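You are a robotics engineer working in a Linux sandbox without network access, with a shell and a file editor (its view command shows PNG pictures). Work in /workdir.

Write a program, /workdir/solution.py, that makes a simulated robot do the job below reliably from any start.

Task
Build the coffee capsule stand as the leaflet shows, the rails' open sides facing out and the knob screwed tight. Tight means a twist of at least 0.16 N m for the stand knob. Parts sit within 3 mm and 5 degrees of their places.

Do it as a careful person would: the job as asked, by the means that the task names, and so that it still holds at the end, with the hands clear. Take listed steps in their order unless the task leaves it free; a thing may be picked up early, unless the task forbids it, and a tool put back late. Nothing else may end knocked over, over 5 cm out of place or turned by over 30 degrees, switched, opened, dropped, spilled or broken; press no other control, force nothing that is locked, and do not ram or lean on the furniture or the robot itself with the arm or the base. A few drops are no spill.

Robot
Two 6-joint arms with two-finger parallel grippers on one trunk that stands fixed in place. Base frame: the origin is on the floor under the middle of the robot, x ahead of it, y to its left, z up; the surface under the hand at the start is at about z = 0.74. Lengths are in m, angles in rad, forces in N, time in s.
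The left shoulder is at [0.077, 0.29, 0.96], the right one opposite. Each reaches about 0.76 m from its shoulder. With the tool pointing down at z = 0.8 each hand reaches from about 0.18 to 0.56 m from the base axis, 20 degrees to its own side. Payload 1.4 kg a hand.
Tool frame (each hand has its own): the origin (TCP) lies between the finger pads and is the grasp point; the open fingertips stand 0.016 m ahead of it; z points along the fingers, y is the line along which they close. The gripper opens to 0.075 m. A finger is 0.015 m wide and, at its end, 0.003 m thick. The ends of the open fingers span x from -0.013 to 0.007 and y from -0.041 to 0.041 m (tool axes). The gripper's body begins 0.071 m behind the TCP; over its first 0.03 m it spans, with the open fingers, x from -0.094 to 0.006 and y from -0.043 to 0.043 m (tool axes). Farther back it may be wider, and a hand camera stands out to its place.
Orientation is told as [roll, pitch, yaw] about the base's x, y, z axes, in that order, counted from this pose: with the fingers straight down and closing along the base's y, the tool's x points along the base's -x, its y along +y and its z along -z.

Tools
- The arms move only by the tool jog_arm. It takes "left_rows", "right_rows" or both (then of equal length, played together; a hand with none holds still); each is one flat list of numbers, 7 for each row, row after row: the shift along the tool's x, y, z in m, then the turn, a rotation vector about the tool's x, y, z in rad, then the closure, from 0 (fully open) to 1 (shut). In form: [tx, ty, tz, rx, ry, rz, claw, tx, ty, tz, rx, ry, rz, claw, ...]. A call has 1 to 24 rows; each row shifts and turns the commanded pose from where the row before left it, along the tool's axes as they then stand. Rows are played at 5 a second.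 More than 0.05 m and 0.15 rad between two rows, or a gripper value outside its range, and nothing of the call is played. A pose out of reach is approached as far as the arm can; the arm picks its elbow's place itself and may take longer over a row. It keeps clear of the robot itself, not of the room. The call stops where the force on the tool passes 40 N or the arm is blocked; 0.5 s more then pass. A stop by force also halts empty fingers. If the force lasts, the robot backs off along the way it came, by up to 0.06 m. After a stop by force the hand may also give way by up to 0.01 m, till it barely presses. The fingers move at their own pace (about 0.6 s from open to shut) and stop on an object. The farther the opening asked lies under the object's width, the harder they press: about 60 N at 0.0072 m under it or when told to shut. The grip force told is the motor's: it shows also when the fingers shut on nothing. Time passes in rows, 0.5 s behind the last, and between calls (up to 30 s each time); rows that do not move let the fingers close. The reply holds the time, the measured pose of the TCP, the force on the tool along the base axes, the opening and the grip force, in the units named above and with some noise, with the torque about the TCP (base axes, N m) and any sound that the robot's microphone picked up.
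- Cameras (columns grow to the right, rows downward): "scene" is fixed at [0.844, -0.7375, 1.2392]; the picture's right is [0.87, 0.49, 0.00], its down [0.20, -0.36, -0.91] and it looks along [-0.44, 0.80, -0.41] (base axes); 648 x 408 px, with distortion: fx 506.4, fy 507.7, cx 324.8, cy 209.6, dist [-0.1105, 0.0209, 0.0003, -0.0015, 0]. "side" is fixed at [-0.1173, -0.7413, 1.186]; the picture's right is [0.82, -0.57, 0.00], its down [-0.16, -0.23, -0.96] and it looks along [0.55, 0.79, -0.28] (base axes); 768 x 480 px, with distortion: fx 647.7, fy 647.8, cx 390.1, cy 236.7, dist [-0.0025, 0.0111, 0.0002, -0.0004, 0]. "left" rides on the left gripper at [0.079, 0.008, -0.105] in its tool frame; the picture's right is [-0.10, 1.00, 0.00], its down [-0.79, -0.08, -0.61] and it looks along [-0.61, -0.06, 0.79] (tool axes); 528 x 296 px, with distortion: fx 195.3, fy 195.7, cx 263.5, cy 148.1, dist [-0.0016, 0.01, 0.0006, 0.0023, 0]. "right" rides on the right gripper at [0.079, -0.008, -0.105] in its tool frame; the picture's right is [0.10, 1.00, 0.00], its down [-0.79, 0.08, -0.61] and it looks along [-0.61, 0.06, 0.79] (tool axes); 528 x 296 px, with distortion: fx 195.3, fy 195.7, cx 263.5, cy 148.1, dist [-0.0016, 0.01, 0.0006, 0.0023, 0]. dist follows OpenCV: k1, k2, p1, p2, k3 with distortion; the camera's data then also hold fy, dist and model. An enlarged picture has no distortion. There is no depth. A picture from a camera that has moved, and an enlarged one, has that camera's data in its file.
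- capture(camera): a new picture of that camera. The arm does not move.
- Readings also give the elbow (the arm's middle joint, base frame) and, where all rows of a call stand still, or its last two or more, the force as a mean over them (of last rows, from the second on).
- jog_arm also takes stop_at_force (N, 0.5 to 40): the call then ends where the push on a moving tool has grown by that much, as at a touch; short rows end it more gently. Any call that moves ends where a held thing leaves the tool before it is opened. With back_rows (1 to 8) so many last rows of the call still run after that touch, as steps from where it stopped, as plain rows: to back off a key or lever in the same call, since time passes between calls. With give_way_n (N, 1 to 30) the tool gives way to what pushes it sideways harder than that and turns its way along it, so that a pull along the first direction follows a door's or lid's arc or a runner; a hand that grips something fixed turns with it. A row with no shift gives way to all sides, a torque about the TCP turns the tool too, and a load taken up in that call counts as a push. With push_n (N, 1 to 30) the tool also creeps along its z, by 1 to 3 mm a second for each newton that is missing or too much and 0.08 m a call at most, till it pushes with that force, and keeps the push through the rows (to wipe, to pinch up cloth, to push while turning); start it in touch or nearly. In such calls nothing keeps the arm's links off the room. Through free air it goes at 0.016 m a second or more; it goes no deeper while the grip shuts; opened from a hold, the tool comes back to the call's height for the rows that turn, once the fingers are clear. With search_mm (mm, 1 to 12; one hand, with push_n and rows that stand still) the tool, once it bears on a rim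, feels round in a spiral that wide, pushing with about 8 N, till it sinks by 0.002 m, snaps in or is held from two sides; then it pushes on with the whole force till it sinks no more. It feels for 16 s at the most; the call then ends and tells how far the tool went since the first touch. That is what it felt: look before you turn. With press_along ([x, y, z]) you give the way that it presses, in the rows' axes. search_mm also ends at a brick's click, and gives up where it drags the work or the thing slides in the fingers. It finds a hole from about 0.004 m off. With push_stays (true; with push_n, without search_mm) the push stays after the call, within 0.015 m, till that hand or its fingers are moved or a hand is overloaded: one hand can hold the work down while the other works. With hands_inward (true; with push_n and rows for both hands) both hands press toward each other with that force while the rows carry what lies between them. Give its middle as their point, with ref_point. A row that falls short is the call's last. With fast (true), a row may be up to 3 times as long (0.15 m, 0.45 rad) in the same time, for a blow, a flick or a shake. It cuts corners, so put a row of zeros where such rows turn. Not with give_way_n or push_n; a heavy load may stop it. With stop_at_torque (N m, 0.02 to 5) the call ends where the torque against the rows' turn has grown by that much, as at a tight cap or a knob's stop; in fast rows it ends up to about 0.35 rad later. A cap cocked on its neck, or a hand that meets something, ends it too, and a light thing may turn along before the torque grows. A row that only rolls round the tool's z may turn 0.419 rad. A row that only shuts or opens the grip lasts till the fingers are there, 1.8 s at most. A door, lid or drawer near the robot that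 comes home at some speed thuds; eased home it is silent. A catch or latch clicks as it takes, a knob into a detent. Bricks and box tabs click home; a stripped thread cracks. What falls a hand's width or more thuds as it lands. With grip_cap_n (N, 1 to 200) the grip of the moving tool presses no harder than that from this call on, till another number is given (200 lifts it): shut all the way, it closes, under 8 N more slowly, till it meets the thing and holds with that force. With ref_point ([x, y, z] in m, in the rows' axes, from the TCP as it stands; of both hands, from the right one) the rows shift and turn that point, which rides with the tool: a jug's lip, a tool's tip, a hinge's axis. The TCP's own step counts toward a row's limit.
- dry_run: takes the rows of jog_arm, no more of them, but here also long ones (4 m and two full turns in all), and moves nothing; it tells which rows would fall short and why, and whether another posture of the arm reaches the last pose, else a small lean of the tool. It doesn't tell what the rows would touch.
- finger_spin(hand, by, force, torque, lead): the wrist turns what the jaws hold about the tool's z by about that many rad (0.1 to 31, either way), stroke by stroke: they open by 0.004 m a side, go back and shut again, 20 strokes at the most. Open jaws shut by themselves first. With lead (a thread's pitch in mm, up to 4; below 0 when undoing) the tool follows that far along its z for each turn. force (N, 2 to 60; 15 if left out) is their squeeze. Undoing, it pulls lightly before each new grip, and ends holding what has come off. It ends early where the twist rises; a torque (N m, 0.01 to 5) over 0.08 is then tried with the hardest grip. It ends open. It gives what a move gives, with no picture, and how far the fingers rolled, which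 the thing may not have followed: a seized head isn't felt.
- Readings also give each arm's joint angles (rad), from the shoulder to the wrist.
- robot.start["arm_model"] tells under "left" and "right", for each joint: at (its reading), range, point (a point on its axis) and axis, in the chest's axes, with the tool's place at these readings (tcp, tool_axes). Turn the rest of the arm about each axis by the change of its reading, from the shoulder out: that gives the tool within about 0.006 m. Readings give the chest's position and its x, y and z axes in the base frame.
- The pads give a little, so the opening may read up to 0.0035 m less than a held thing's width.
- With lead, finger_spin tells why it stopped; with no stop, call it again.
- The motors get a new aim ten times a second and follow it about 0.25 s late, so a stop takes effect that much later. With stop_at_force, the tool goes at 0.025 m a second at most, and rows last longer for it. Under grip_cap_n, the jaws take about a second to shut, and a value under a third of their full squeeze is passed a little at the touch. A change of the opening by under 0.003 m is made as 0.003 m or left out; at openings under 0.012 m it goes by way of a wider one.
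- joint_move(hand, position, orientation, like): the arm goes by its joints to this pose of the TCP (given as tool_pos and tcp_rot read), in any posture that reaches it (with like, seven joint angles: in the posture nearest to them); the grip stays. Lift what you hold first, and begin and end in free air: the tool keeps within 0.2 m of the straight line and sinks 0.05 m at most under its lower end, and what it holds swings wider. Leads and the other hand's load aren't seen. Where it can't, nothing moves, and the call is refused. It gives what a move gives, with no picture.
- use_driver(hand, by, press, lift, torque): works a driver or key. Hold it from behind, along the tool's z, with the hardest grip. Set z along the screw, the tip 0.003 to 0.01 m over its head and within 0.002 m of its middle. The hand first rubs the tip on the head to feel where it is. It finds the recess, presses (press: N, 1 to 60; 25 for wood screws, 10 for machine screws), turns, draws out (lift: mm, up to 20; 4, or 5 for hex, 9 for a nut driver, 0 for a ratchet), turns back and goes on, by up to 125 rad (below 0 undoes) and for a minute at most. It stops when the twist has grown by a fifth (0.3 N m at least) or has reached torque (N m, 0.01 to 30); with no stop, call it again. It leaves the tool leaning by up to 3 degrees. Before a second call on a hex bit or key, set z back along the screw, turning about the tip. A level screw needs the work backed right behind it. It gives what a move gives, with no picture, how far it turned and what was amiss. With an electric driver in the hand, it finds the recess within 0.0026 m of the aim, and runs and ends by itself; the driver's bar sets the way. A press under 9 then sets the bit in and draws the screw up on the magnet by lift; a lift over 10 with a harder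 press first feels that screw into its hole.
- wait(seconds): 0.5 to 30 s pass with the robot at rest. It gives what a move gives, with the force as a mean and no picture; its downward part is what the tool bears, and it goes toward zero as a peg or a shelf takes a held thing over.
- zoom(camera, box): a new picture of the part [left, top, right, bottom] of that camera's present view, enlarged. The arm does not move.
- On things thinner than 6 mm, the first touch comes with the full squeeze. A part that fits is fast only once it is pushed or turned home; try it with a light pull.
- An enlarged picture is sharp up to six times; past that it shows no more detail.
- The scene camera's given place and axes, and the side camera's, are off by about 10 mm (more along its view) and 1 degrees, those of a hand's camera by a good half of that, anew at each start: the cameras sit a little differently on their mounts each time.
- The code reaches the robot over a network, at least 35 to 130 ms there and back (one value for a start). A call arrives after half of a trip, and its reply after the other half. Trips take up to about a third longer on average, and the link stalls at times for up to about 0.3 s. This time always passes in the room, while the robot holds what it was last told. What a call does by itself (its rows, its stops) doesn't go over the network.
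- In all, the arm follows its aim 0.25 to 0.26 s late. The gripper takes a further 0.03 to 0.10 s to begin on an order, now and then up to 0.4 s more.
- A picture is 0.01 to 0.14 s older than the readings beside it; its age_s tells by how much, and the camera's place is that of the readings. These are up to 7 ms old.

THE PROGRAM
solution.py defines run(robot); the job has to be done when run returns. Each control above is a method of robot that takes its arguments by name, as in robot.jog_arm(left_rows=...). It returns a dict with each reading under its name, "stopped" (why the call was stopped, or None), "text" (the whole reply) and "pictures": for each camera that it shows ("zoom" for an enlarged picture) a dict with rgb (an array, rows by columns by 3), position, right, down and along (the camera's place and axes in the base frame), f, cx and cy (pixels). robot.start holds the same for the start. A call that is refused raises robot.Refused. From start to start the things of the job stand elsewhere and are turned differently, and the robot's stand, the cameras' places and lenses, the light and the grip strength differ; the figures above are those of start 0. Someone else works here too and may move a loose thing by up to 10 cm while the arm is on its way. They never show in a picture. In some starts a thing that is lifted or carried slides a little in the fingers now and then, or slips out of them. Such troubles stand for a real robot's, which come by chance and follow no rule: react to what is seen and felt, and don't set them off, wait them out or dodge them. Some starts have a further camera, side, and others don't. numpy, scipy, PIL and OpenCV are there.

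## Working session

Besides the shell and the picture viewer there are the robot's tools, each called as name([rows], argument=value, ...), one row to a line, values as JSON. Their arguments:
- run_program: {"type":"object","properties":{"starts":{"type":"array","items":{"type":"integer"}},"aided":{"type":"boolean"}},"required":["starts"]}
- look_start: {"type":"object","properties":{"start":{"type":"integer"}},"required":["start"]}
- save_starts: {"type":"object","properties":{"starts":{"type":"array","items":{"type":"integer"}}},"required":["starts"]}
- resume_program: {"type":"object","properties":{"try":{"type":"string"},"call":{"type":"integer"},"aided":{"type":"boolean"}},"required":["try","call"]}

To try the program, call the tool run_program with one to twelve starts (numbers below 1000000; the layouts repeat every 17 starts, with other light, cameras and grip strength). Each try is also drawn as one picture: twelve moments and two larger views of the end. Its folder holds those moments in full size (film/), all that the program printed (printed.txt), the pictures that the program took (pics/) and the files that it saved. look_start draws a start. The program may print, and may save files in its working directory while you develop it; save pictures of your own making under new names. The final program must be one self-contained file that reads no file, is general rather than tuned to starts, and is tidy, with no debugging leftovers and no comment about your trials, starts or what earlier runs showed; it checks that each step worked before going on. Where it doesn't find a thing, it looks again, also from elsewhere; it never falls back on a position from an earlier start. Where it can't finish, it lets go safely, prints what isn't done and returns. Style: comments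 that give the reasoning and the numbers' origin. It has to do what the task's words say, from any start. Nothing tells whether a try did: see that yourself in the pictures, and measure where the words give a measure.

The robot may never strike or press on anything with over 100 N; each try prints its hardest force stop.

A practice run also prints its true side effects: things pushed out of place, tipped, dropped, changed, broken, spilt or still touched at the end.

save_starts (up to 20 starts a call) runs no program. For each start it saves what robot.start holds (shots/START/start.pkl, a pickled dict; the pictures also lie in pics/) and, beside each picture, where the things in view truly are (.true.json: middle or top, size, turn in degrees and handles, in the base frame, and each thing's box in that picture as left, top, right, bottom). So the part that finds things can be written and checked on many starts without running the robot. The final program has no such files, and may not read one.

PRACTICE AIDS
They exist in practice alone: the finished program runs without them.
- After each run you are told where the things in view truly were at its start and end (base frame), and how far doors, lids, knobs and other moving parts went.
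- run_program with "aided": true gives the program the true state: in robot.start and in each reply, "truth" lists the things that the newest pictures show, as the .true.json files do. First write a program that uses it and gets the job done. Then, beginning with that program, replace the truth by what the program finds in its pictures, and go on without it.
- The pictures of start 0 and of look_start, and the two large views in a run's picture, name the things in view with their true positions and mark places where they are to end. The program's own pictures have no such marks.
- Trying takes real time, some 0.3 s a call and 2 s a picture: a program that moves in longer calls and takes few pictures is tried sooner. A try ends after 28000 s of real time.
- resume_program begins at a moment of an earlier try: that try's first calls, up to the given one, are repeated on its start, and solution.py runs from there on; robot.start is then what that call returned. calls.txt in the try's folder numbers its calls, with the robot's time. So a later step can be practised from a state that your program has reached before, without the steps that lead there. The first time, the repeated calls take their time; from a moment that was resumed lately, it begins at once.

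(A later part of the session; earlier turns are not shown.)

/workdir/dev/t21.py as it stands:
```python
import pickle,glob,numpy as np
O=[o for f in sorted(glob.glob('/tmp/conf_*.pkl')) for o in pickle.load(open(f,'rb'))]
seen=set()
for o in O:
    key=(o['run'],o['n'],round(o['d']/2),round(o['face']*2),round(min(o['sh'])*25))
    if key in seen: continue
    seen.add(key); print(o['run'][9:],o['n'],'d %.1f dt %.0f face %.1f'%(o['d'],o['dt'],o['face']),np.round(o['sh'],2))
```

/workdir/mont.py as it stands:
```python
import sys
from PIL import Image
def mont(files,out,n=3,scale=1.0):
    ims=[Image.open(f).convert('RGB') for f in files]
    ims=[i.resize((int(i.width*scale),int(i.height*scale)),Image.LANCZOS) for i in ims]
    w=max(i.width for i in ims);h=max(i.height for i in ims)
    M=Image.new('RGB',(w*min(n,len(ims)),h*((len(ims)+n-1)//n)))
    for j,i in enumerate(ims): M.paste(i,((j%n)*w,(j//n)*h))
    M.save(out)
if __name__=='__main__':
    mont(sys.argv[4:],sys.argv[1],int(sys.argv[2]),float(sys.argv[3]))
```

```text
truly, at the start (base frame, m): thrust bearing middle [0.293, 0.039, 0.756], turned 18.0 degrees; black stand disc middle [0.312, 0.236, 0.764], turned -122.0 degrees; capsule rail middle [0.478, -0.17, 0.821], turned -90.0 degrees; capsule rail middle [0.478, -0.27, 0.821], turned -90.0 degrees; capsule rail middle [0.378, -0.17, 0.821], turned -90.0 degrees; capsule rail middle [0.378, -0.27, 0.821], turned -90.0 degrees; cream stand disc middle [0.579, 0.186, 0.764], turned -132.0 degrees; stand knob middle [0.368, -0.019, 0.763], turned 144.0 degrees; letter box door of flat 8 middle [0.292, -0.596, 1.007], turned to 0.0 degrees (shut 0.0, open 88.0); letter flap of flat 8 middle [0.292, -0.596, 1.04], turned to -0.0 degrees (shut 0.0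, open 80.0); letter box lock of flat 8 middle [0.192, -0.61, 0.99], turned to 0.0 degrees (shut 0.0, open 90.0); letter box door of flat 6 middle [0.292, -0.596, 1.132], turned to 0.0 degrees (shut 0.0, open 88.0); letter box lock of flat 6 middle [0.192, -0.61, 1.115], turned to 0.0 degrees (shut 0.0, open 90.0); letter flap of flat 6 middle [0.292, -0.596, 1.165], turned to -0.0 degrees (shut 0.0, open 80.0); letter box lock of flat 7 middle [0.462, -0.61, 0.99], turned to 0.0 degrees (shut 0.0, open 90.0); capsule stand foot middle [0.46, 0.0, 0.845], turned -90.0 degrees
truly, at the end (base frame, m): thrust bearing middle [0.46, -0.001, 0.772], turned -11.0 degrees; black stand disc middle [0.46, -0.001, 0.789], turned -8.0 degrees; capsule rail middle [0.465, 0.04, 0.845], turned 171.0 degrees; capsule rail middle [0.455, -0.042, 0.845], turned -8.0 degrees; capsule rail middle [0.501, -0.007, 0.845], turned 81.0 degrees; capsule rail middle [0.419, 0.005, 0.845], turned -99.0 degrees; cream stand disc middle [0.46, -0.001, 0.915], turned 172.0 degrees; stand knob middle [0.46, 0.0, 0.94], turned 174.0 degrees; letter box door of flat 8 middle [0.292, -0.596, 1.007], turned to 0.0 degrees (shut 0.0, open 88.0); letter flap of flat 8 middle [0.292, -0.596, 1.04], turned to -0.0 degrees (shut 0.0, open 80.0); letter box lock of flat 8 middle [0.192, -0.61, 0.99], turned to 0.0 degrees (shut 0.0, open 90.0); letter box door of flat 6 middle [0.292, -0.596, 1.132], turned to 0.0 degrees (shut 0.0, open 88.0); letter flap of flat 6 middle [0.292, -0.596, 1.165], turned to -0.0 degrees (shut 0.0, open 80.0); letter box lock of flat 6 middle [0.192, -0.61, 1.115], turned to 0.0 degrees (shut 0.0, open 90.0); letter box lock of flat 7 middle [0.462, -0.61, 0.99], turned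 to 0.0 degrees (shut 0.0, open 90.0); letter box lock of flat 5 middle [0.462, -0.61, 1.115], turned to 0.0 degrees (shut 0.0, open 90.0)
truly, parts that move: letter box door of flat 8 turns from 0 (shut) to 88 (open) degrees: 0 at the start, 0 to 0 on the way, 0 at the end; letter flap of flat 8 turns from 0 (shut) to 80 (open) degrees: -0 at the start, -0 to -0 on the way, -0 at the end; letter box lock of flat 8 turns from 0 (shut) to 90 (open) degrees: 0 at the start, 0 to 0 on the way, 0 at the end; letter box door of flat 6 turns from 0 (shut) to 88 (open) degrees: 0 at the start, 0 to 0 on the way, 0 at the end; letter box lock of flat 6 turns from 0 (shut) to 90 (open) degrees: 0 at the start, 0 to 0 on the way, 0 at the end; letter flap of flat 6 turns from 0 (shut) to 80 (open) degrees: -0 at the start, -0 to -0 on the way, -0 at the end; letter box lock of flat 7 turns from 0 (shut) to 90 (open) degrees: 0 at the start, 0 to 0 on the way, 0 at the end; letter box lock of flat 5 turns from 0 (shut) to 90 (open) degrees: 0 at the start, 0 to 0 on the way, 0 at the end

start 208: the program ran to its end; ended at 1058 s after 863 calls; force stops 0; side effects: none; picture: runs/033_start208/film.png
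truly, at the start (base frame, m): thrust bearing middle [0.323, 0.048, 0.756], turned 29.0 degrees; black stand disc middle [0.335, 0.201, 0.764], turned 138.0 degrees; capsule rail middle [0.478, -0.27, 0.821], turned -90.0 degrees; capsule rail middle [0.478, -0.37, 0.821], turned -90.0 degrees; capsule rail middle [0.378, -0.27, 0.821], turned -90.0 degrees; capsule rail middle [0.378, -0.37, 0.821], turned -90.0 degrees; cream stand disc middle [0.511, 0.121, 0.764], turned 81.0 degrees; stand knob middle [0.345, -0.044, 0.763], turned 159.0 degrees; letter box door of flat 8 middle [0.292, -0.696, 1.007], turned to 0.0 degrees (shut 0.0, open 88.0); letter box lock of flat 8 middle [0.192, -0.71, 0.99], turned to 0.0 degrees (shut 0.0, open 90.0); letter flap of flat 8 middle [0.292, -0.696, 1.04], turned to -0.0 degrees (shut 0.0, open 80.0); letter box lock of flat 7 middle [0.462, -0.71, 0.99], turned to 0.0 degrees (shut 0.0, open 90.0); green work board middle [0.43, -0.1, 0.752], turned -90.0 degrees; capsule stand foot middle [0.46, -0.1, 0.845], turned -90.0 degrees; letter box door of flat 7 middle [0.562, -0.696, 1.007], turned to 0.0 degrees (shut 0.0, open 88.0); letter flap of flat 7 middle [0.562, -0.696, 1.04], turned to -0.0 degrees (shut 0.0, open 80.0)
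truly, at the end (base frame, m): thrust bearing middle [0.459, -0.1, 0.772], turned -8.0 degrees; black stand disc middle [0.459, -0.1, 0.789], turned -111.0 degrees; capsule rail middle [0.474, -0.061, 0.845], turned 160.0 degrees; capsule rail middle [0.444, -0.139, 0.845], turned -21.0 degrees; capsule rail middle [0.498, -0.114, 0.845], turned 69.0 degrees; capsule rail middle [0.42, -0.085, 0.845], turned -112.0 degrees; cream stand disc middle [0.459, -0.1, 0.915], turned 69.0 degrees; stand knob middle [0.459, -0.1, 0.94], turned -147.0 degrees; letter box door of flat 8 middle [0.292, -0.696, 1.007], turned to 0.0 degrees (shut 0.0, open 88.0); letter box lock of flat 7 middle [0.462, -0.71, 0.99], turned to 0.0 degrees (shut 0.0, open 90.0); letter box door of flat 7 middle [0.562, -0.696, 1.007], turned to 0.0 degrees (shut 0.0, open 88.0); letter flap of flat 7 middle [0.562, -0.696, 1.04], turned to -0.0 degrees (shut 0.0, open 80.0); green work board middle [0.43, -0.1, 0.752], turned -90.0 degrees; capsule stand foot middle [0.459, -0.1, 0.845], turned -92.0 degrees; letter box door of flat 5 middle [0.562, -0.696, 1.132], turned to 0.0 degrees (shut 0.0, open 88.0)
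truly, parts that move: letter box door of flat 8 turns from 0 (shut) to 88 (open) degrees: 0 at the start, 0 to 0 on the way, 0 at the end; letter box lock of flat 8 turns from 0 (shut) to 90 (open) degrees: 0 at the start, 0 to 0 on the way, 0 at the end; letter flap of flat 8 turns from 0 (shut) to 80 (open) degrees: -0 at the start, -0 to -0 on the way, -0 at the end; letter box lock of flat 7 turns from 0 (shut) to 90 (open) degrees: 0 at the start, 0 to 0 on the way, 0 at the end; letter box door of flat 7 turns from 0 (shut) to 88 (open) degrees: 0 at the start, 0 to 0 on the way, 0 at the end; letter flap of flat 7 turns from 0 (shut) to 80 (open) degrees: -0 at the start, -0 to -0 on the way, -0 at the end; letter box door of flat 5 turns from 0 (shut) to 88 (open) degrees: 0 at the start, 0 to 0 on the way, 0 at the end; letter box door of flat 6 turns from 0 (shut) to 88 (open) degrees: 0 at the start, 0 to 0 on the way, 0 at the end

start 209: the program ran to its end; ended at 810 s after 677 calls; force stops 0; side effects: none; picture: runs/033_start209/film.png
truly, at the start (base frame, m): thrust bearing middle [0.265, 0.11, 0.754], turned 53.0 degrees; black stand disc middle [0.355, 0.326, 0.764], turned -123.0 degrees; capsule rail middle [0.478, -0.17, 0.821], turned -90.0 degrees; capsule rail middle [0.478, -0.27, 0.821], turned -90.0 degrees; capsule rail middle [0.378, -0.17, 0.821], turned -90.0 degrees; capsule rail middle [0.378, -0.27, 0.821], turned -90.0 degrees; cream stand disc middle [0.563, 0.188, 0.764], turned -116.0 degrees; stand knob middle [0.351, 0.084, 0.763], turned -80.0 degrees; letter box door of flat 8 middle [0.292, -0.596, 1.007], turned to 0.0 degrees (shut 0.0, open 88.0); letter flap of flat 8 middle [0.292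, -0.596, 1.04], turned to -0.0 degrees (shut 0.0, open 80.0); letter box door of flat 6 middle [0.292, -0.596, 1.132], turned to 0.0 degrees (shut 0.0, open 88.0); letter flap of flat 6 middle [0.292, -0.596, 1.165], turned to -0.0 degrees (shut 0.0, open 80.0); letter box lock of flat 7 middle [0.462, -0.61, 0.99], turned to 0.0 degrees (shut 0.0, open 90.0); capsule stand foot middle [0.46, 0.0, 0.845], turned -90.0 degrees; green work board middle [0.43, 0.0, 0.752], turned -90.0 degrees; letter box lock of flat 5 middle [0.462, -0.61, 1.115], turned to 0.0 degrees (shut 0.0, open 90.0)
truly, at the end (base frame, m): thrust bearing middle [0.46, 0.0, 0.772], turned -28.0 degrees; black stand disc middle [0.46, 0.0, 0.789], turned -97.0 degrees; capsule rail middle [0.465, 0.041, 0.845], turned 172.0 degrees; capsule rail middle [0.454, -0.041, 0.845], turned -8.0 degrees; capsule rail middle [0.501, -0.006, 0.845], turned 83.0 degrees; capsule rail middle [0.418, 0.006, 0.845], turned -99.0 degrees; cream stand disc middle [0.46, 0.0, 0.915], turned -97.0 degrees; stand knob middle [0.46, 0.0, 0.94], turned -87.0 degrees; letter box door of flat 8 middle [0.292, -0.596, 1.007], turned to 0.0 degrees (shut 0.0, open 88.0); letter flap of flat 8 middle [0.292, -0.596, 1.04], turned to -0.0 degrees (shut 0.0, open 80.0); letter box door of flat 6 middle [0.292, -0.596, 1.132], turned to 0.0 degrees (shut 0.0, open 88.0); letter flap of flat 6 middle [0.292, -0.596, 1.165], turned to -0.0 degrees (shut 0.0, open 80.0); letter box lock of flat 7 middle [0.462, -0.61, 0.99], turned to 0.0 degrees (shut 0.0, open 90.0); letter box lock of flat 5 middle [0.462, -0.61, 1.115], turned to 0.0 degrees (shut 0.0, open 90.0); letter box door of flat 7 middle [0.562, -0.596, 1.007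], turned to 0.0 degrees (shut 0.0, open 88.0); letter flap of flat 7 middle [0.562, -0.596, 1.04], turned to -0.0 degrees (shut 0.0, open 80.0)
truly, parts that move: letter box door of flat 8 turns from 0 (shut) to 88 (open) degrees: 0 at the start, 0 to 0 on the way, 0 at the end; letter flap of flat 8 turns from 0 (shut) to 80 (open) degrees: -0 at the start, -0 to -0 on the way, -0 at the end; letter box door of flat 6 turns from 0 (shut) to 88 (open) degrees: 0 at the start, 0 to 0 on the way, 0 at the end; letter flap of flat 6 turns from 0 (shut) to 80 (open) degrees: -0 at the start, -0 to -0 on the way, -0 at the end; letter box lock of flat 7 turns from 0 (shut) to 90 (open) degrees: 0 at the start, 0 to 0 on the way, 0 at the end; letter box lock of flat 5 turns from 0 (shut) to 90 (open) degrees: 0 at the start, 0 to 0 on the way, 0 at the end; letter box door of flat 7 turns from 0 (shut) to 88 (open) degrees: 0 at the start, 0 to 0 on the way, 0 at the end; letter flap of flat 7 turns from 0 (shut) to 80 (open) degrees: -0 at the start, -0 to -0 on the way, -0 at the end

start 210: the program ran to its end; ended at 829 s after 695 calls; force stops 0; side effects: none; picture: runs/033_start210/film.png
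truly, at the start (base frame, m): thrust bearing middle [0.569, -0.179, 0.756], turned -73.0 degrees; black stand disc middle [0.322, 0.065, 0.764], turned 83.0 degrees; capsule rail middle [0.478, -0.27, 0.821], turned -90.0 degrees; capsule rail middle [0.478, -0.37, 0.821], turned -90.0 degrees; capsule rail middle [0.378, -0.27, 0.821], turned -90.0 degrees; capsule rail middle [0.378, -0.37, 0.821], turned -90.0 degrees; cream stand disc middle [0.531, 0.141, 0.764], turned 16.0 degrees; stand knob middle [0.346, -0.106, 0.763], turned 158.0 degrees; letter box lock of flat 8 middle [0.192, -0.71, 0.99], turned to 0.0 degrees (shut 0.0, open 90.0); letter box door of flat 8 middle [0.292, -0.696, 1.007], turned to 0.0 degrees (shut 0.0, open 88.0); letter flap of flat 8 middle [0.292, -0.696, 1.04], turned to -0.0 degrees (shut 0.0, open 80.0); letter box door of flat 6 middle [0.292, -0.696, 1.132], turned to 0.0 degrees (shut 0.0, open 88.0); letter flap of flat 6 middle [0.292, -0.696, 1.165], turned to -0.0 degrees (shut 0.0, open 80.0); letter box lock of flat 7 middle [0.462, -0.71, 0.99], turned to 0.0 degrees (shut 0.0, open 90.0); green work board middle [0.43, -0.1, 0.752], turned -90.0 degrees; capsule stand foot middle [0.46, -0.1, 0.845], turned -90.0 degrees
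truly, at the end (base frame, m): thrust bearing middle [0.46, -0.101, 0.772], turned -54.0 degrees; black stand disc middle [0.461, -0.1, 0.789], turned 160.0 degrees; capsule rail middle [0.475, -0.061, 0.845], turned 160.0 degrees; capsule rail middle [0.446, -0.139, 0.845], turned -20.0 degrees; capsule rail middle [0.5, -0.114, 0.845], turned 69.0 degrees; capsule rail middle [0.421, -0.086, 0.845], turned -112.0 degrees; cream stand disc middle [0.461, -0.1, 0.915], turned -20.0 degrees; stand knob middle [0.46, -0.1, 0.94], turned 143.0 degrees; letter box door of flat 8 middle [0.292, -0.696, 1.007], turned to 0.0 degrees (shut 0.0, open 88.0); letter flap of flat 8 middle [0.292, -0.696, 1.04], turned to -0.0 degrees (shut 0.0, open 80.0); letter box door of flat 6 middle [0.292, -0.696, 1.132], turned to 0.0 degrees (shut 0.0, open 88.0); letter box lock of flat 8 middle [0.192, -0.71, 0.99], turned to 0.0 degrees (shut 0.0, open 90.0); letter flap of flat 6 middle [0.292, -0.696, 1.165], turned to -0.0 degrees (shut 0.0, open 80.0); letter box lock of flat 7 middle [0.462, -0.71, 0.99], turned to 0.0 degrees (shut 0.0, open 90.0); letter box lock of flat 5 middle [0.462, -0.71, 1.115], turned to 0.0 degrees (shut 0.0, open 90.0); letter box door of flat 7 middle [0.562, -0.696, 1.007], turned to 0.0 degrees (shut 0.0, open 88.0)
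truly, parts that move: letter box lock of flat 8 turns from 0 (shut) to 90 (open) degrees: 0 at the start, 0 to 0 on the way, 0 at the end; letter box door of flat 8 turns from 0 (shut) to 88 (open) degrees: 0 at the start, 0 to 0 on the way, 0 at the end; letter flap of flat 8 turns from 0 (shut) to 80 (open) degrees: -0 at the start, -0 to -0 on the way, -0 at the end; letter box door of flat 6 turns from 0 (shut) to 88 (open) degrees: 0 at the start, 0 to 0 on the way, 0 at the end; letter flap of flat 6 turns from 0 (shut) to 80 (open) degrees: -0 at the start, -0 to -0 on the way, -0 at the end; letter box lock of flat 7 turns from 0 (shut) to 90 (open) degrees: 0 at the start, 0 to 0 on the way, 0 at the end; letter box lock of flat 5 turns from 0 (shut) to 90 (open) degrees: 0 at the start, 0 to 0 on the way, 0 at the end; letter box door of flat 7 turns from 0 (shut) to 88 (open) degrees: 0 at the start, 0 to 0 on the way, 0 at the end

start 211: the program ran to its end; ended at 707 s after 412 calls; force stops 0; side effects: none; picture: runs/033_start211/film.png
truly, at the start (base frame, m): thrust bearing middle [0.407, 0.13, 0.756], turned 89.0 degrees; black stand disc middle [0.309, 0.325, 0.764], turned -145.0 degrees; capsule rail middle [0.478, -0.17, 0.821], turned -90.0 degrees; capsule rail middle [0.478, -0.27, 0.821], turned -90.0 degrees; capsule rail middle [0.378, -0.17, 0.821], turned -90.0 degrees; capsule rail middle [0.378, -0.27, 0.821], turned -90.0 degrees; cream stand disc middle [0.536, 0.292, 0.764], turned -160.0 degrees; stand knob middle [0.34, -0.033, 0.763], turned 112.0 degrees; green work board middle [0.43, 0.0, 0.752], turned -90.0 degrees; capsule stand foot middle [0.46, 0.0, 0.845], turned -90.0 degrees
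truly, at the end (base frame, m): thrust bearing middle [0.46, 0.0, 0.772], turned 61.0 degrees; black stand disc middle [0.46, 0.0, 0.789], turned -97.0 degrees; capsule rail middle [0.465, 0.041, 0.845], turned 171.0 degrees; capsule rail middle [0.476, -0.181, 0.79], turned -7.0 degrees; capsule rail middle [0.501, -0.006, 0.845], turned 82.0 degrees; capsule rail middle [0.419, 0.006, 0.845], turned -99.0 degrees; cream stand disc middle [0.536, 0.292, 0.764], turned -160.0 degrees; stand knob middle [0.34, -0.033, 0.763], turned 112.0 degrees; letter box door of flat 8 middle [0.292, -0.596, 1.007], turned to 0.0 degrees (shut 0.0, open 88.0); letter flap of flat 8 middle [0.292, -0.596, 1.04], turned to -0.0 degrees (shut 0.0, open 80.0); letter box door of flat 6 middle [0.292, -0.596, 1.132], turned to 0.0 degrees (shut 0.0, open 88.0); letter box lock of flat 7 middle [0.462, -0.61, 0.99], turned to 0.0 degrees (shut 0.0, open 90.0); letter box lock of flat 5 middle [0.462, -0.61, 1.115], turned to 0.0 degrees (shut 0.0, open 90.0); letter box door of flat 7 middle [0.562, -0.596, 1.007], turned to 0.0 degrees (shut 0.0, open 88.0); letter flap of flat 7 middle [0.562, -0.596, 1.04], turned to -0.0 degrees (shut 0.0, open 80.0); letter box door of flat 5 middle [0.562, -0.596, 1.132], turned to 0.0 degrees (shut 0.0, open 88.0)
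truly, parts that move: letter box door of flat 6 turns from 0 (shut) to 88 (open) degrees: 0 at the start, 0 to 0 on the way, 0 at the end; letter box lock of flat 7 turns from 0 (shut) to 90 (open) degrees: 0 at the start, 0 to 0 on the way, 0 at the end; letter box lock of flat 5 turns from 0 (shut) to 90 (open) degrees: 0 at the start, 0 to 0 on the way, 0 at the end; letter box door of flat 7 turns from 0 (shut) to 88 (open) degrees: 0 at the start, 0 to 0 on the way, 0 at the end; letter flap of flat 7 turns from 0 (shut) to 80 (open) degrees: -0 at the start, -0 to -0 on the way, -0 at the end; letter box door of flat 8 turns from 0 (shut) to 88 (open) degrees: 0 at the start, 0 to 0 on the way, 0 at the end; letter flap of flat 8 turns from 0 (shut) to 80 (open) degrees: -0 at the start, -0 to -0 on the way, -0 at the end; letter box lock of flat 8 turns from 0 (shut) to 90 (open) degrees: 0 at the start, 0 to 0 on the way, 0 at the end

start 212: the program ran to its end; ended at 866 s after 680 calls; force stops 0; side effects: none; picture: runs/033_start212/film.png
truly, at the start (base frame, m): thrust bearing middle [0.327, -0.037, 0.756], turned 162.0 degrees; black stand disc middle [0.426, 0.264, 0.764], turned 10.0 degrees; capsule rail middle [0.528, -0.22, 0.821], turned -90.0 degrees; capsule rail middle [0.528, -0.32, 0.821], turned -90.0 degrees; capsule rail middle [0.428, -0.22, 0.821], turned -90.0 degrees; capsule rail middle [0.428, -0.32, 0.821], turned -90.0 degrees; cream stand disc middle [0.622, 0.115, 0.764], turned 35.0 degrees; stand knob middle [0.372, 0.05, 0.763], turned -14.0 degrees; letter box lock of flat 8 middle [0.242, -0.66, 0.99], turned to 0.0 degrees (shut 0.0, open 90.0); letter box door of flat 8 middle [0.342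, -0.646, 1.007], turned to 0.0 degrees (shut 0.0, open 88.0); letter flap of flat 8 middle [0.342, -0.646, 1.04], turned to -0.0 degrees (shut 0.0, open 80.0); letter box lock of flat 6 middle [0.242, -0.66, 1.115], turned to 0.0 degrees (shut 0.0, open 90.0); letter box door of flat 6 middle [0.342, -0.646, 1.132], turned to 0.0 degrees (shut 0.0, open 88.0); letter flap of flat 6 middle [0.342, -0.646, 1.165], turned to -0.0 degrees (shut 0.0, open 80.0); letter box lock of flat 7 middle [0.512, -0.66, 0.99], turned to 0.0 degrees (shut 0.0, open 90.0); letter box lock of flat 5 middle [0.512, -0.66, 1.115], turned to 0.0 degrees (shut 0.0, open 90.0)
truly, at the end (base frame, m): thrust bearing middle [0.511, -0.049, 0.772], turned 131.0 degrees; black stand disc middle [0.511, -0.05, 0.789], turned 74.0 degrees; capsule rail middle [0.523, -0.01, 0.845], turned 163.0 degrees; capsule rail middle [0.5, -0.089, 0.845], turned -16.0 degrees; capsule rail middle [0.551, -0.061, 0.845], turned 74.0 degrees; capsule rail middle [0.471, -0.038, 0.845], turned -107.0 degrees; cream stand disc middle [0.511, -0.05, 0.915], turned -16.0 degrees; stand knob middle [0.511, -0.05, 0.94], turned -40.0 degrees; letter box door of flat 8 middle [0.342, -0.646, 1.007], turned to 0.0 degrees (shut 0.0, open 88.0); letter flap of flat 8 middle [0.342, -0.646, 1.04], turned to -0.0 degrees (shut 0.0, open 80.0); letter box door of flat 6 middle [0.342, -0.646, 1.132], turned to 0.0 degrees (shut 0.0, open 88.0); letter box lock of flat 6 middle [0.242, -0.66, 1.115], turned to 0.0 degrees (shut 0.0, open 90.0); letter flap of flat 6 middle [0.342, -0.646, 1.165], turned to -0.0 degrees (shut 0.0, open 80.0); letter box lock of flat 7 middle [0.512, -0.66, 0.99], turned to 0.0 degrees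 (shut 0.0, open 90.0); letter box lock of flat 5 middle [0.512, -0.66, 1.115], turned to 0.0 degrees (shut 0.0, open 90.0); letter box door of flat 7 middle [0.612, -0.646, 1.007], turned to 0.0 degrees (shut 0.0, open 88.0)
truly, parts that move: letter box lock of flat 8 turns from 0 (shut) to 90 (open) degrees: 0 at the start, 0 to 0 on the way, 0 at the end; letter box door of flat 8 turns from 0 (shut) to 88 (open) degrees: 0 at the start, 0 to 0 on the way, 0 at the end; letter flap of flat 8 turns from 0 (shut) to 80 (open) degrees: -0 at the start, -0 to -0 on the way, -0 at the end; letter box lock of flat 6 turns from 0 (shut) to 90 (open) degrees: 0 at the start, 0 to 0 on the way, 0 at the end; letter box door of flat 6 turns from 0 (shut) to 88 (open) degrees: 0 at the start, 0 to 0 on the way, 0 at the end; letter flap of flat 6 turns from 0 (shut) to 80 (open) degrees: -0 at the start, -0 to -0 on the way, -0 at the end; letter box lock of flat 7 turns from 0 (shut) to 90 (open) degrees: 0 at the start, 0 to 0 on the way, 0 at the end; letter box lock of flat 5 turns from 0 (shut) to 90 (open) degrees: 0 at the start, 0 to 0 on the way, 0 at the end
```

```bash
cd /workdir && ./lg2 033 | cut -c1-200; ./rng 033_start211 150 412 | grep -v "^ *\[[0-9]*\] look" | cut -c1-150 | awk '{k=$1 $2; c[k]++; if (c[k]<=3) print}' | head -100
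```

```text
== 033_start201 0 be81 bl131 ra184 ra231 ra277 ra325 st350 cr417 kn719 
[350] stand_up . (5s)
[712] tighten 0.29 friction 0.07 
The stand is built; the knob took 0.29 N m.
== 033_start202 0 be79 bl127 ra174 ra219 ra264 ra308 st333 st339 st369 cr413 kn671 
[333] stand_up . (3s)
[369] stand_up . (5s)
[664] tighten 0.33 friction 0.05 
The stand is built; the knob took 0.33 N m.
== 033_start203 0 be106 bl164 ra227 ra273 ra322 ra366 st372 st397 cr448 kn745 
[397] stand_up . (4s)
[705] tighten 0.05 friction 0.05 
[738] tighten 0.28 friction 0.05 
The stand is built; the knob took 0.28 N m.
== 033_start204 0 be84 bl132 ra177 ra222 ra268 ra310 st316 st344 cr388 kn670 
 [79] heard: thud
[344] stand_up . (5s)
[663] tighten 0.29 friction 0.07 
The stand is built; the knob took 0.29 N m.
== 033_start205 0 be109 bl165 ra215 ra263 ra312 ra361 st386 st392 st418 st437 cr487 kn760 
[386] stand_up . (4s)
[418] stand_up . (4s)
 [430] stopped in row 4 (left hand): the held thing left the tool; the commanded pose is now the measured one
[430] TROUBLE the left arm stopped: stopped in row 4 (left hand): the held thing left the tool; the commanded pose is now the meas
Trying again: the left arm stopped: stopped in row 4 (left hand): the held thing left the tool; the commanded pose is now the meas
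[753] tighten 0.29 friction 0.05 
The stand is built; the knob took 0.29 N m.
== 033_start206 0 be87 bl169 ra214 ra260 ra306 ra356 st382 st388 st413 cr456 kn717 
[382] stand_up . (3s)
[413] stand_up . (4s)
[710] tighten 0.31 friction 0.05 
The stand is built; the knob took 0.31 N m.
== 033_start207 0 be81 bl131 ra183 ra232 ra284 ra338 st344 st373 cr441 kn726 
[373] stand_up . (5s)
[719] tighten 0.31 friction 0.05 
The stand is built; the knob took 0.31 N m.
== 033_start208 0 st45 be94 bl142 ra187 ra237 ra284 ra329 st356 cr401 st554 kn862 
[40] TROUBLE the bearing is not where it should be sight<grasp<mount
[356] stand_up . (3s)
[534] TROUBLE the knob does not go in insert<start_thread<mount
[855] tighten 0.30 friction 0.05 
The stand is built; the knob took 0.30 N m.
== 033_start209 0 be113 bl158 ra205 ra250 ra294 ra337 st362 cr405 kn676 
[362] stand_up . (3s)
[669] tighten 0.29 friction 0.05 
The stand is built; the knob took 0.29 N m.
== 033_start210 0 be77 bl128 ra172 ra220 ra265 ra308 st336 st367 cr416 kn694 
[336] stand_up . (5s)
[367] stand_up . (4s)
[687] tighten 0.31 friction 0.05 
The stand is built; the knob took 0.31 N m.
== 033_start211 0 be88 bl139 ra187 ra235 ra286 st309 
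 [302] stopped in row 7 (right hand): the held thing left the tool; the commanded pose is now the measured one
[302] TROUBLE the right arm stopped: stopped in row 7 (right hand): the held thing left the tool; the commanded pose is now the me
Trying again: the right arm stopped: stopped in row 7 (right hand): the held thing left the tool; the commanded pose is now the me
Stopped, as the rail is nowhere to be seen. Not done: rail, cream disc, knob
== 033_start212 0 be84 bl136 ra186 ra229 ra281 ra325 st352 cr404 kn679 
[352] stand_up . (3s)
[672] tighten 0.29 friction 0.05 
The stand is built; the knob took 0.29 N m.
[153] grasp r lead [0.9 0.4 -0.5] gap 51.8 off [0.5 0.1 -0.2 0.2 -0. -0.3] 
[174] lower 2.2 r lead [0.3 -0.3 -9.2] gap 51.8 
[178] turn_carousel -44 r lead [1. 0.6 -2.3] gap 51.8 
[187] sits rail True [0. 1.1 -0.3 -0.5 -0. -1.1]
[187] inspect rail [417.9 4.7 843.9] tilt 2.8 yaw -6 
[187] plan rail right lean 40 z 22 from 0 to slot 84 
[202] grasp r lead [-0.4 -0.5 -2. ] gap 51.8 off [-0.1 0.3 -0.6 -0.1 0.2 -0.3] 
[222] lower 2.9 r lead [2.8 1.5 -7.9] gap 51.8 
[226] turn_carousel -92 r lead [1.3 -0.2 -2.8] gap 51.8 
[235] sits rail True [-0.1 0.3 -0.2 -0.5 0.2 0.3]
[235] sits rail True [-0.1 0.3 -0.2 -0.2 -0.2 -2.2]
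[235] inspect rail [419.1 7.1 844.9] tilt 2.6 yaw -6 
[235] plan rail right lean 40 z 22 from 0 to slot 84 
[247] grasp r lead [0.1 1. -1.5] gap 52.1 off [0.8 -0.1 -0.3 0.3 -0.2 -0.3] 
[273] lower 1.0 r lead [1.8 2. -8.1] gap 52.1 
[277] turn_carousel -92 r lead [1.5 -1.2 -2.5] gap 51.8 
[286] sits rail True [0.9 0.6 -0.6 -0.4 0. -1.3]
[286] sits rail True [-1. 0. -0.1 0.2 0.3 0.2]
[286] sits rail True [-0.4 -0.1 0. -0.4 0.1 -1.7]
[286] inspect rail [420.3 5.3 845.7] tilt 0.2 yaw -8 
[286] plan rail right lean 40 z 22 from 0 to slot 82 
[298] grasp r lead [-0.4 0.6 -2.2] gap 52.1 off [1. 0.5 0.8 0.2 -0.3 -0. ] 
 [302] stopped in row 7 (right hand): the held thing left the tool; the commanded pose is now the measured one
[302] TROUBLE the right arm stopped: stopped in row 7 (right hand): the held thing left the tool; the commanded pose is now the measured one
[309] sits rail True [0.7 0.5 -0.3 -0.3 -0.2 -1.3]
[309] sits rail True [-0.6 -0.2 -0.2 -0.3 0.1 -0.4]
[309] sits rail True [-0.2 0.3 0.1 -0.2 -0.1 -1.6]
[309] inspect stand 
 [311] try rail [489.2 -224. 800. ] tilt 52.7 yaw -178 0.84 2
 [311] try rail [489.4 -223.5 799.8] tilt 53.5 yaw -178 0.82 2
 [311] try rail [488.5 -208.1 800.1] tilt 53.3 yaw -178 0.84 2
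 [312] try rail [488.1 -179.9 778.9] tilt 90.1 yaw -178 0.83 2
 [312] try rail [488.1 -179.9 779. ] tilt 90.1 yaw -178 0.83 2
 [312] try rail [482.6 -180.1 787.1] tilt 90.2 yaw 2 0.88 2
 [313] try rail [497.2 -162.6 789.7] tilt 46.6 yaw -178 0.65 2
 [333] try rail [512.9 -204.7 773.8] tilt 89.8 yaw 2 0.67 3
 [334] try rail [479. -181. 789.3] tilt 90.2 yaw 2 0.74 3
 [334] try rail [478.8 -180.8 789.4] tilt 90.1 yaw 2 0.75 3
 [358] try rail [485.8 -180.5 784.6] tilt 90.6 yaw 1 0.81 2
 [358] try rail [480.5 -180.3 788.2] tilt 90.4 yaw 2 0.83 2
 [358] try rail [487.3 -180.7 780.7] tilt 90.5 yaw -178 0.86 2
 [363] try rail [477. -181.4 790.4] tilt 90.3 yaw 2 0.73 3
 [363] try rail [477. -181.4 790.4] tilt 90.3 yaw 2 0.74 3
 [363] try rail [479.3 -180. 785.1] tilt 88.7 yaw -177 0.67 3
 [370] try rail [478.3 -180.5 790.2] tilt 90.2 yaw 2 0.77 3
 [370] try rail [478.3 -180.5 790.2] tilt 90.2 yaw 2 0.77 3
 [371] try rail [482. -179.5 783.6] tilt 91.0 yaw -179 0.71 3
 [371] try rail [481.9 -179.5 783.6] tilt 90.9 yaw -179 0.70 3
 [371] try rail [478.2 -180.5 790.3] tilt 90.1 yaw 2 0.77 3
 [386] try rail [492. -215.3 798.3] tilt 48.4 yaw -178 0.68 3
 [386] try rail [495.5 -210.4 794.8] tilt 46.7 yaw -178 0.65 3
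 [406] try rail [515.8 -215.7 793.3] tilt 69.1 yaw 179 0.69 2
 [407] try rail [493.7 -184.1 802.4] tilt 52.4 yaw 1 0.66 2
[411] search rail lost (317s)
```

```bash
cd /workdir/dev && cat /tmp/t20.log; python3 t21.py | grep -v "^4 \|^8 " | head -150
```

```text
032_start10 149
10 275 d 0.7 dt 0 face 1.0 [0.92 0.81 0.89]
10 275 d 1.3 dt 1 face -1.0 [0.68 0.62 0.76]
10 275 d 0.7 dt 0 face 1.0 [0.91 0.85 0.89]
10 314 d 1.6 dt 1 face -1.0 [0.8  0.84 0.68]
10 314 d 3.0 dt 0 face 1.0 [0.77 0.78 0.72]
10 320 d 4.0 dt 1 face 1.0 [0.71 0.94 0.81]
10 336 d 0.9 dt 0 face -1.0 [0.96 0.9  0.92]
10 384 d 30.3 dt 37 face -0.6 [0.66 0.69 0.79]
10 441 d 5.9 dt 0 face 1.0 [0.66 0.72 0.9 ]
10 441 d 0.6 dt 0 face -0.9 [0.96 0.9  0.95]
10 441 d 6.5 dt 1 face -1.0 [0.71 0.75 0.91]
10 468 d 0.5 dt 0 face 1.0 [0.8  0.81 0.64]
10 468 d 0.3 dt 0 face 1.0 [0.82 0.84 0.67]
10 485 d 0.7 dt 0 face 1.0 [0.97 0.71 0.76]
10 486 d 2.0 dt 0 face 1.0 [0.97 0.6  0.77]
10 486 d 1.2 dt 0 face 1.0 [0.96 0.74 0.77]
10 511 d 0.6 dt 0 face 1.0 [0.96 0.77 0.88]
10 523 d 34.8 dt 12 face 0.5 [0.63 0.63 0.69]
10 523 d 1.2 dt 0 face 1.0 [0.99 0.8  0.84]
10 523 d 2.0 dt 1 face -1.0 [0.74 0.69 0.65]
10 561 d 3.2 dt 1 face 1.0 [0.65 0.71 0.83]
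10 561 d 3.2 dt 0 face -1.0 [0.93 0.9  0.84]
10 561 d 3.2 dt 0 face -1.0 [0.91 0.9  0.81]
10 597 d 1.3 dt 0 face -1.0 [0.86 0.8  0.86]
10 624 d 0.4 dt 0 face 1.0 [0.92 0.87 0.78]
10 624 d 9.2 dt 10 face 1.0 [0.71 0.79 0.83]
10 624 d 1.1 dt 1 face -1.0 [0.6  0.7  0.66]
10 630 d 0.9 dt 0 face 1.0 [0.87 0.81 0.77]
10 630 d 1.0 dt 0 face 1.0 [0.86 0.81 0.78]
10 630 d 10.0 dt 10 face 1.0 [0.67 0.72 0.85]
10 630 d 1.1 dt 0 face 1.0 [0.87 0.83 0.79]
10 630 d 3.4 dt 4 face 1.0 [0.68 0.76 0.84]
10 630 d 2.8 dt 3 face 1.0 [0.68 0.73 0.76]
10 649 d 1.0 dt 0 face 1.0 [1.   0.95 0.74]
10 663 d 0.4 dt 0 face 1.0 [0.99 0.81 0.77]
10 679 d 0.2 dt 0 face 1.0 [0.99 0.79 0.71]
10 679 d 0.2 dt 0 face 1.0 [0.99 0.75 0.68]
10 692 d 0.8 dt 0 face 1.0 [0.89 0.86 0.86]
10 970 d 0.3 dt 0 face 1.0 [0.92 0.75 0.78]
10 971 d 73.2 dt 56 face 0.2 [0.63 0.63 0.85]
10 977 d 0.6 dt 0 face 1.0 [0.86 0.8  0.75]
10 980 d 76.9 dt 58 face -0.2 [0.66 0.77 0.89]
10 980 d 75.3 dt 58 face -0.2 [0.61 0.8  0.88]
10 980 d 65.0 dt 46 face 0.2 [0.6  0.89 0.84]
10 980 d 69.5 dt 50 face 0.2 [0.65 0.8  0.85]
10 985 d 0.8 dt 0 face 1.0 [0.82 0.75 0.82]
10 985 d 0.8 dt 0 face 1.0 [0.83 0.73 0.82]
10 993 d 0.7 dt 0 face 1.0 [0.95 0.83 0.75]
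10 993 d 0.6 dt 0 face 1.0 [0.96 0.85 0.74]
10 993 d 2.9 dt 0 face -1.0 [0.72 0.71 0.62]
10 1016 d 1.6 dt 0 face 1.0 [0.9  0.85 0.78]
10 1016 d 2.2 dt 0 face 1.0 [0.9  0.8  0.79]
10 1016 d 2.1 dt 1 face -1.0 [0.62 0.7  0.65]
10 1016 d 3.2 dt 1 face -1.0 [0.65 0.71 0.67]
10 1016 d 2.1 dt 1 face -1.0 [0.67 0.71 0.64]
10 1023 d 1.3 dt 0 face 1.0 [0.86 0.72 0.81]
10 1023 d 1.5 dt 0 face 1.0 [0.85 0.67 0.81]
10 1023 d 2.1 dt 1 face -1.0 [0.61 0.61 0.67]
10 1030 d 2.2 dt 0 face 1.0 [0.96 0.8  0.78]
10 1030 d 40.8 dt 46 face 0.7 [0.8  0.75 0.6 ]
10 1030 d 49.1 dt 43 face 0.7 [0.61 0.68 0.6 ]
10 1037 d 0.5 dt 0 face 1.0 [0.92 0.78 0.77]
10 1037 d 2.4 dt 1 face -1.0 [0.67 0.65 0.7 ]
10 1037 d 2.8 dt 1 face -1.0 [0.68 0.61 0.69]
10 1045 d 0.8 dt 0 face 1.0 [0.92 0.79 0.78]
10 1045 d 3.1 dt 0 face -1.0 [0.62 0.62 0.65]
10 1045 d 0.8 dt 0 face 1.0 [0.91 0.79 0.79]
```

```bash
cd /workdir && ls runs/033_start211/d | grep c | tr '\n' ' '; python3 mont.py v/a.png 1 1 runs/033_start211/d/0312c88.png runs/033_start211/d/0334c75.png runs/033_start211/d/0363c74.png runs/033_start211/d/0370c77.png
```

```text
0020c84.png 0024c70.png 0024c71.png 0024c85.png 0024c86.png 0024c95.png 0024c96.png 0026c66.png 0026c67.png 0026c68.png 0026c69.png 0026c70.png 0026c71.png 0026c72.png 0027c65.png 0027c70.png 0027c71.png 0028c65.png 0028c66.png 0029c66.png 0029c67.png 0029c69.png 0029c70.png 0029c71.png 0034c93.png 0034c94.png 0036c69.png 0036c71.png 0036c72.png 0036c74.png 0036c75.png 0036c76.png 0036c79.png 0036c80.png 0036c83.png 0036c85.png 0036c93.png 0036c94.png 0036c95.png 0036c96.png 0036c97.png 0038c96.png 0038c97.png 0311c65.png 0311c66.png 0311c67.png 0311c68.png 0311c69.png 0311c73.png 0311c74.png 0311c82.png 0311c83.png 0311c84.png 0312c65.png 0312c66.png 0312c68.png 0312c69.png 0312c72.png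 0312c73.png 0312c83.png 0312c84.png 0312c88.png 0312c89.png 0312c90.png 0313c65.png 0333c67.png 0334c74.png 0334c75.png 0358c66.png 0358c68.png 0358c81.png 0358c82.png 0358c83.png 0358c86.png 0363c67.png 0363c73.png 0363c74.png 0370c77.png 0371c70.png 0371c71.png 0371c77.png 0371c79.png 0386c65.png 0386c68.png 0406c69.png 0407c66.png 
```

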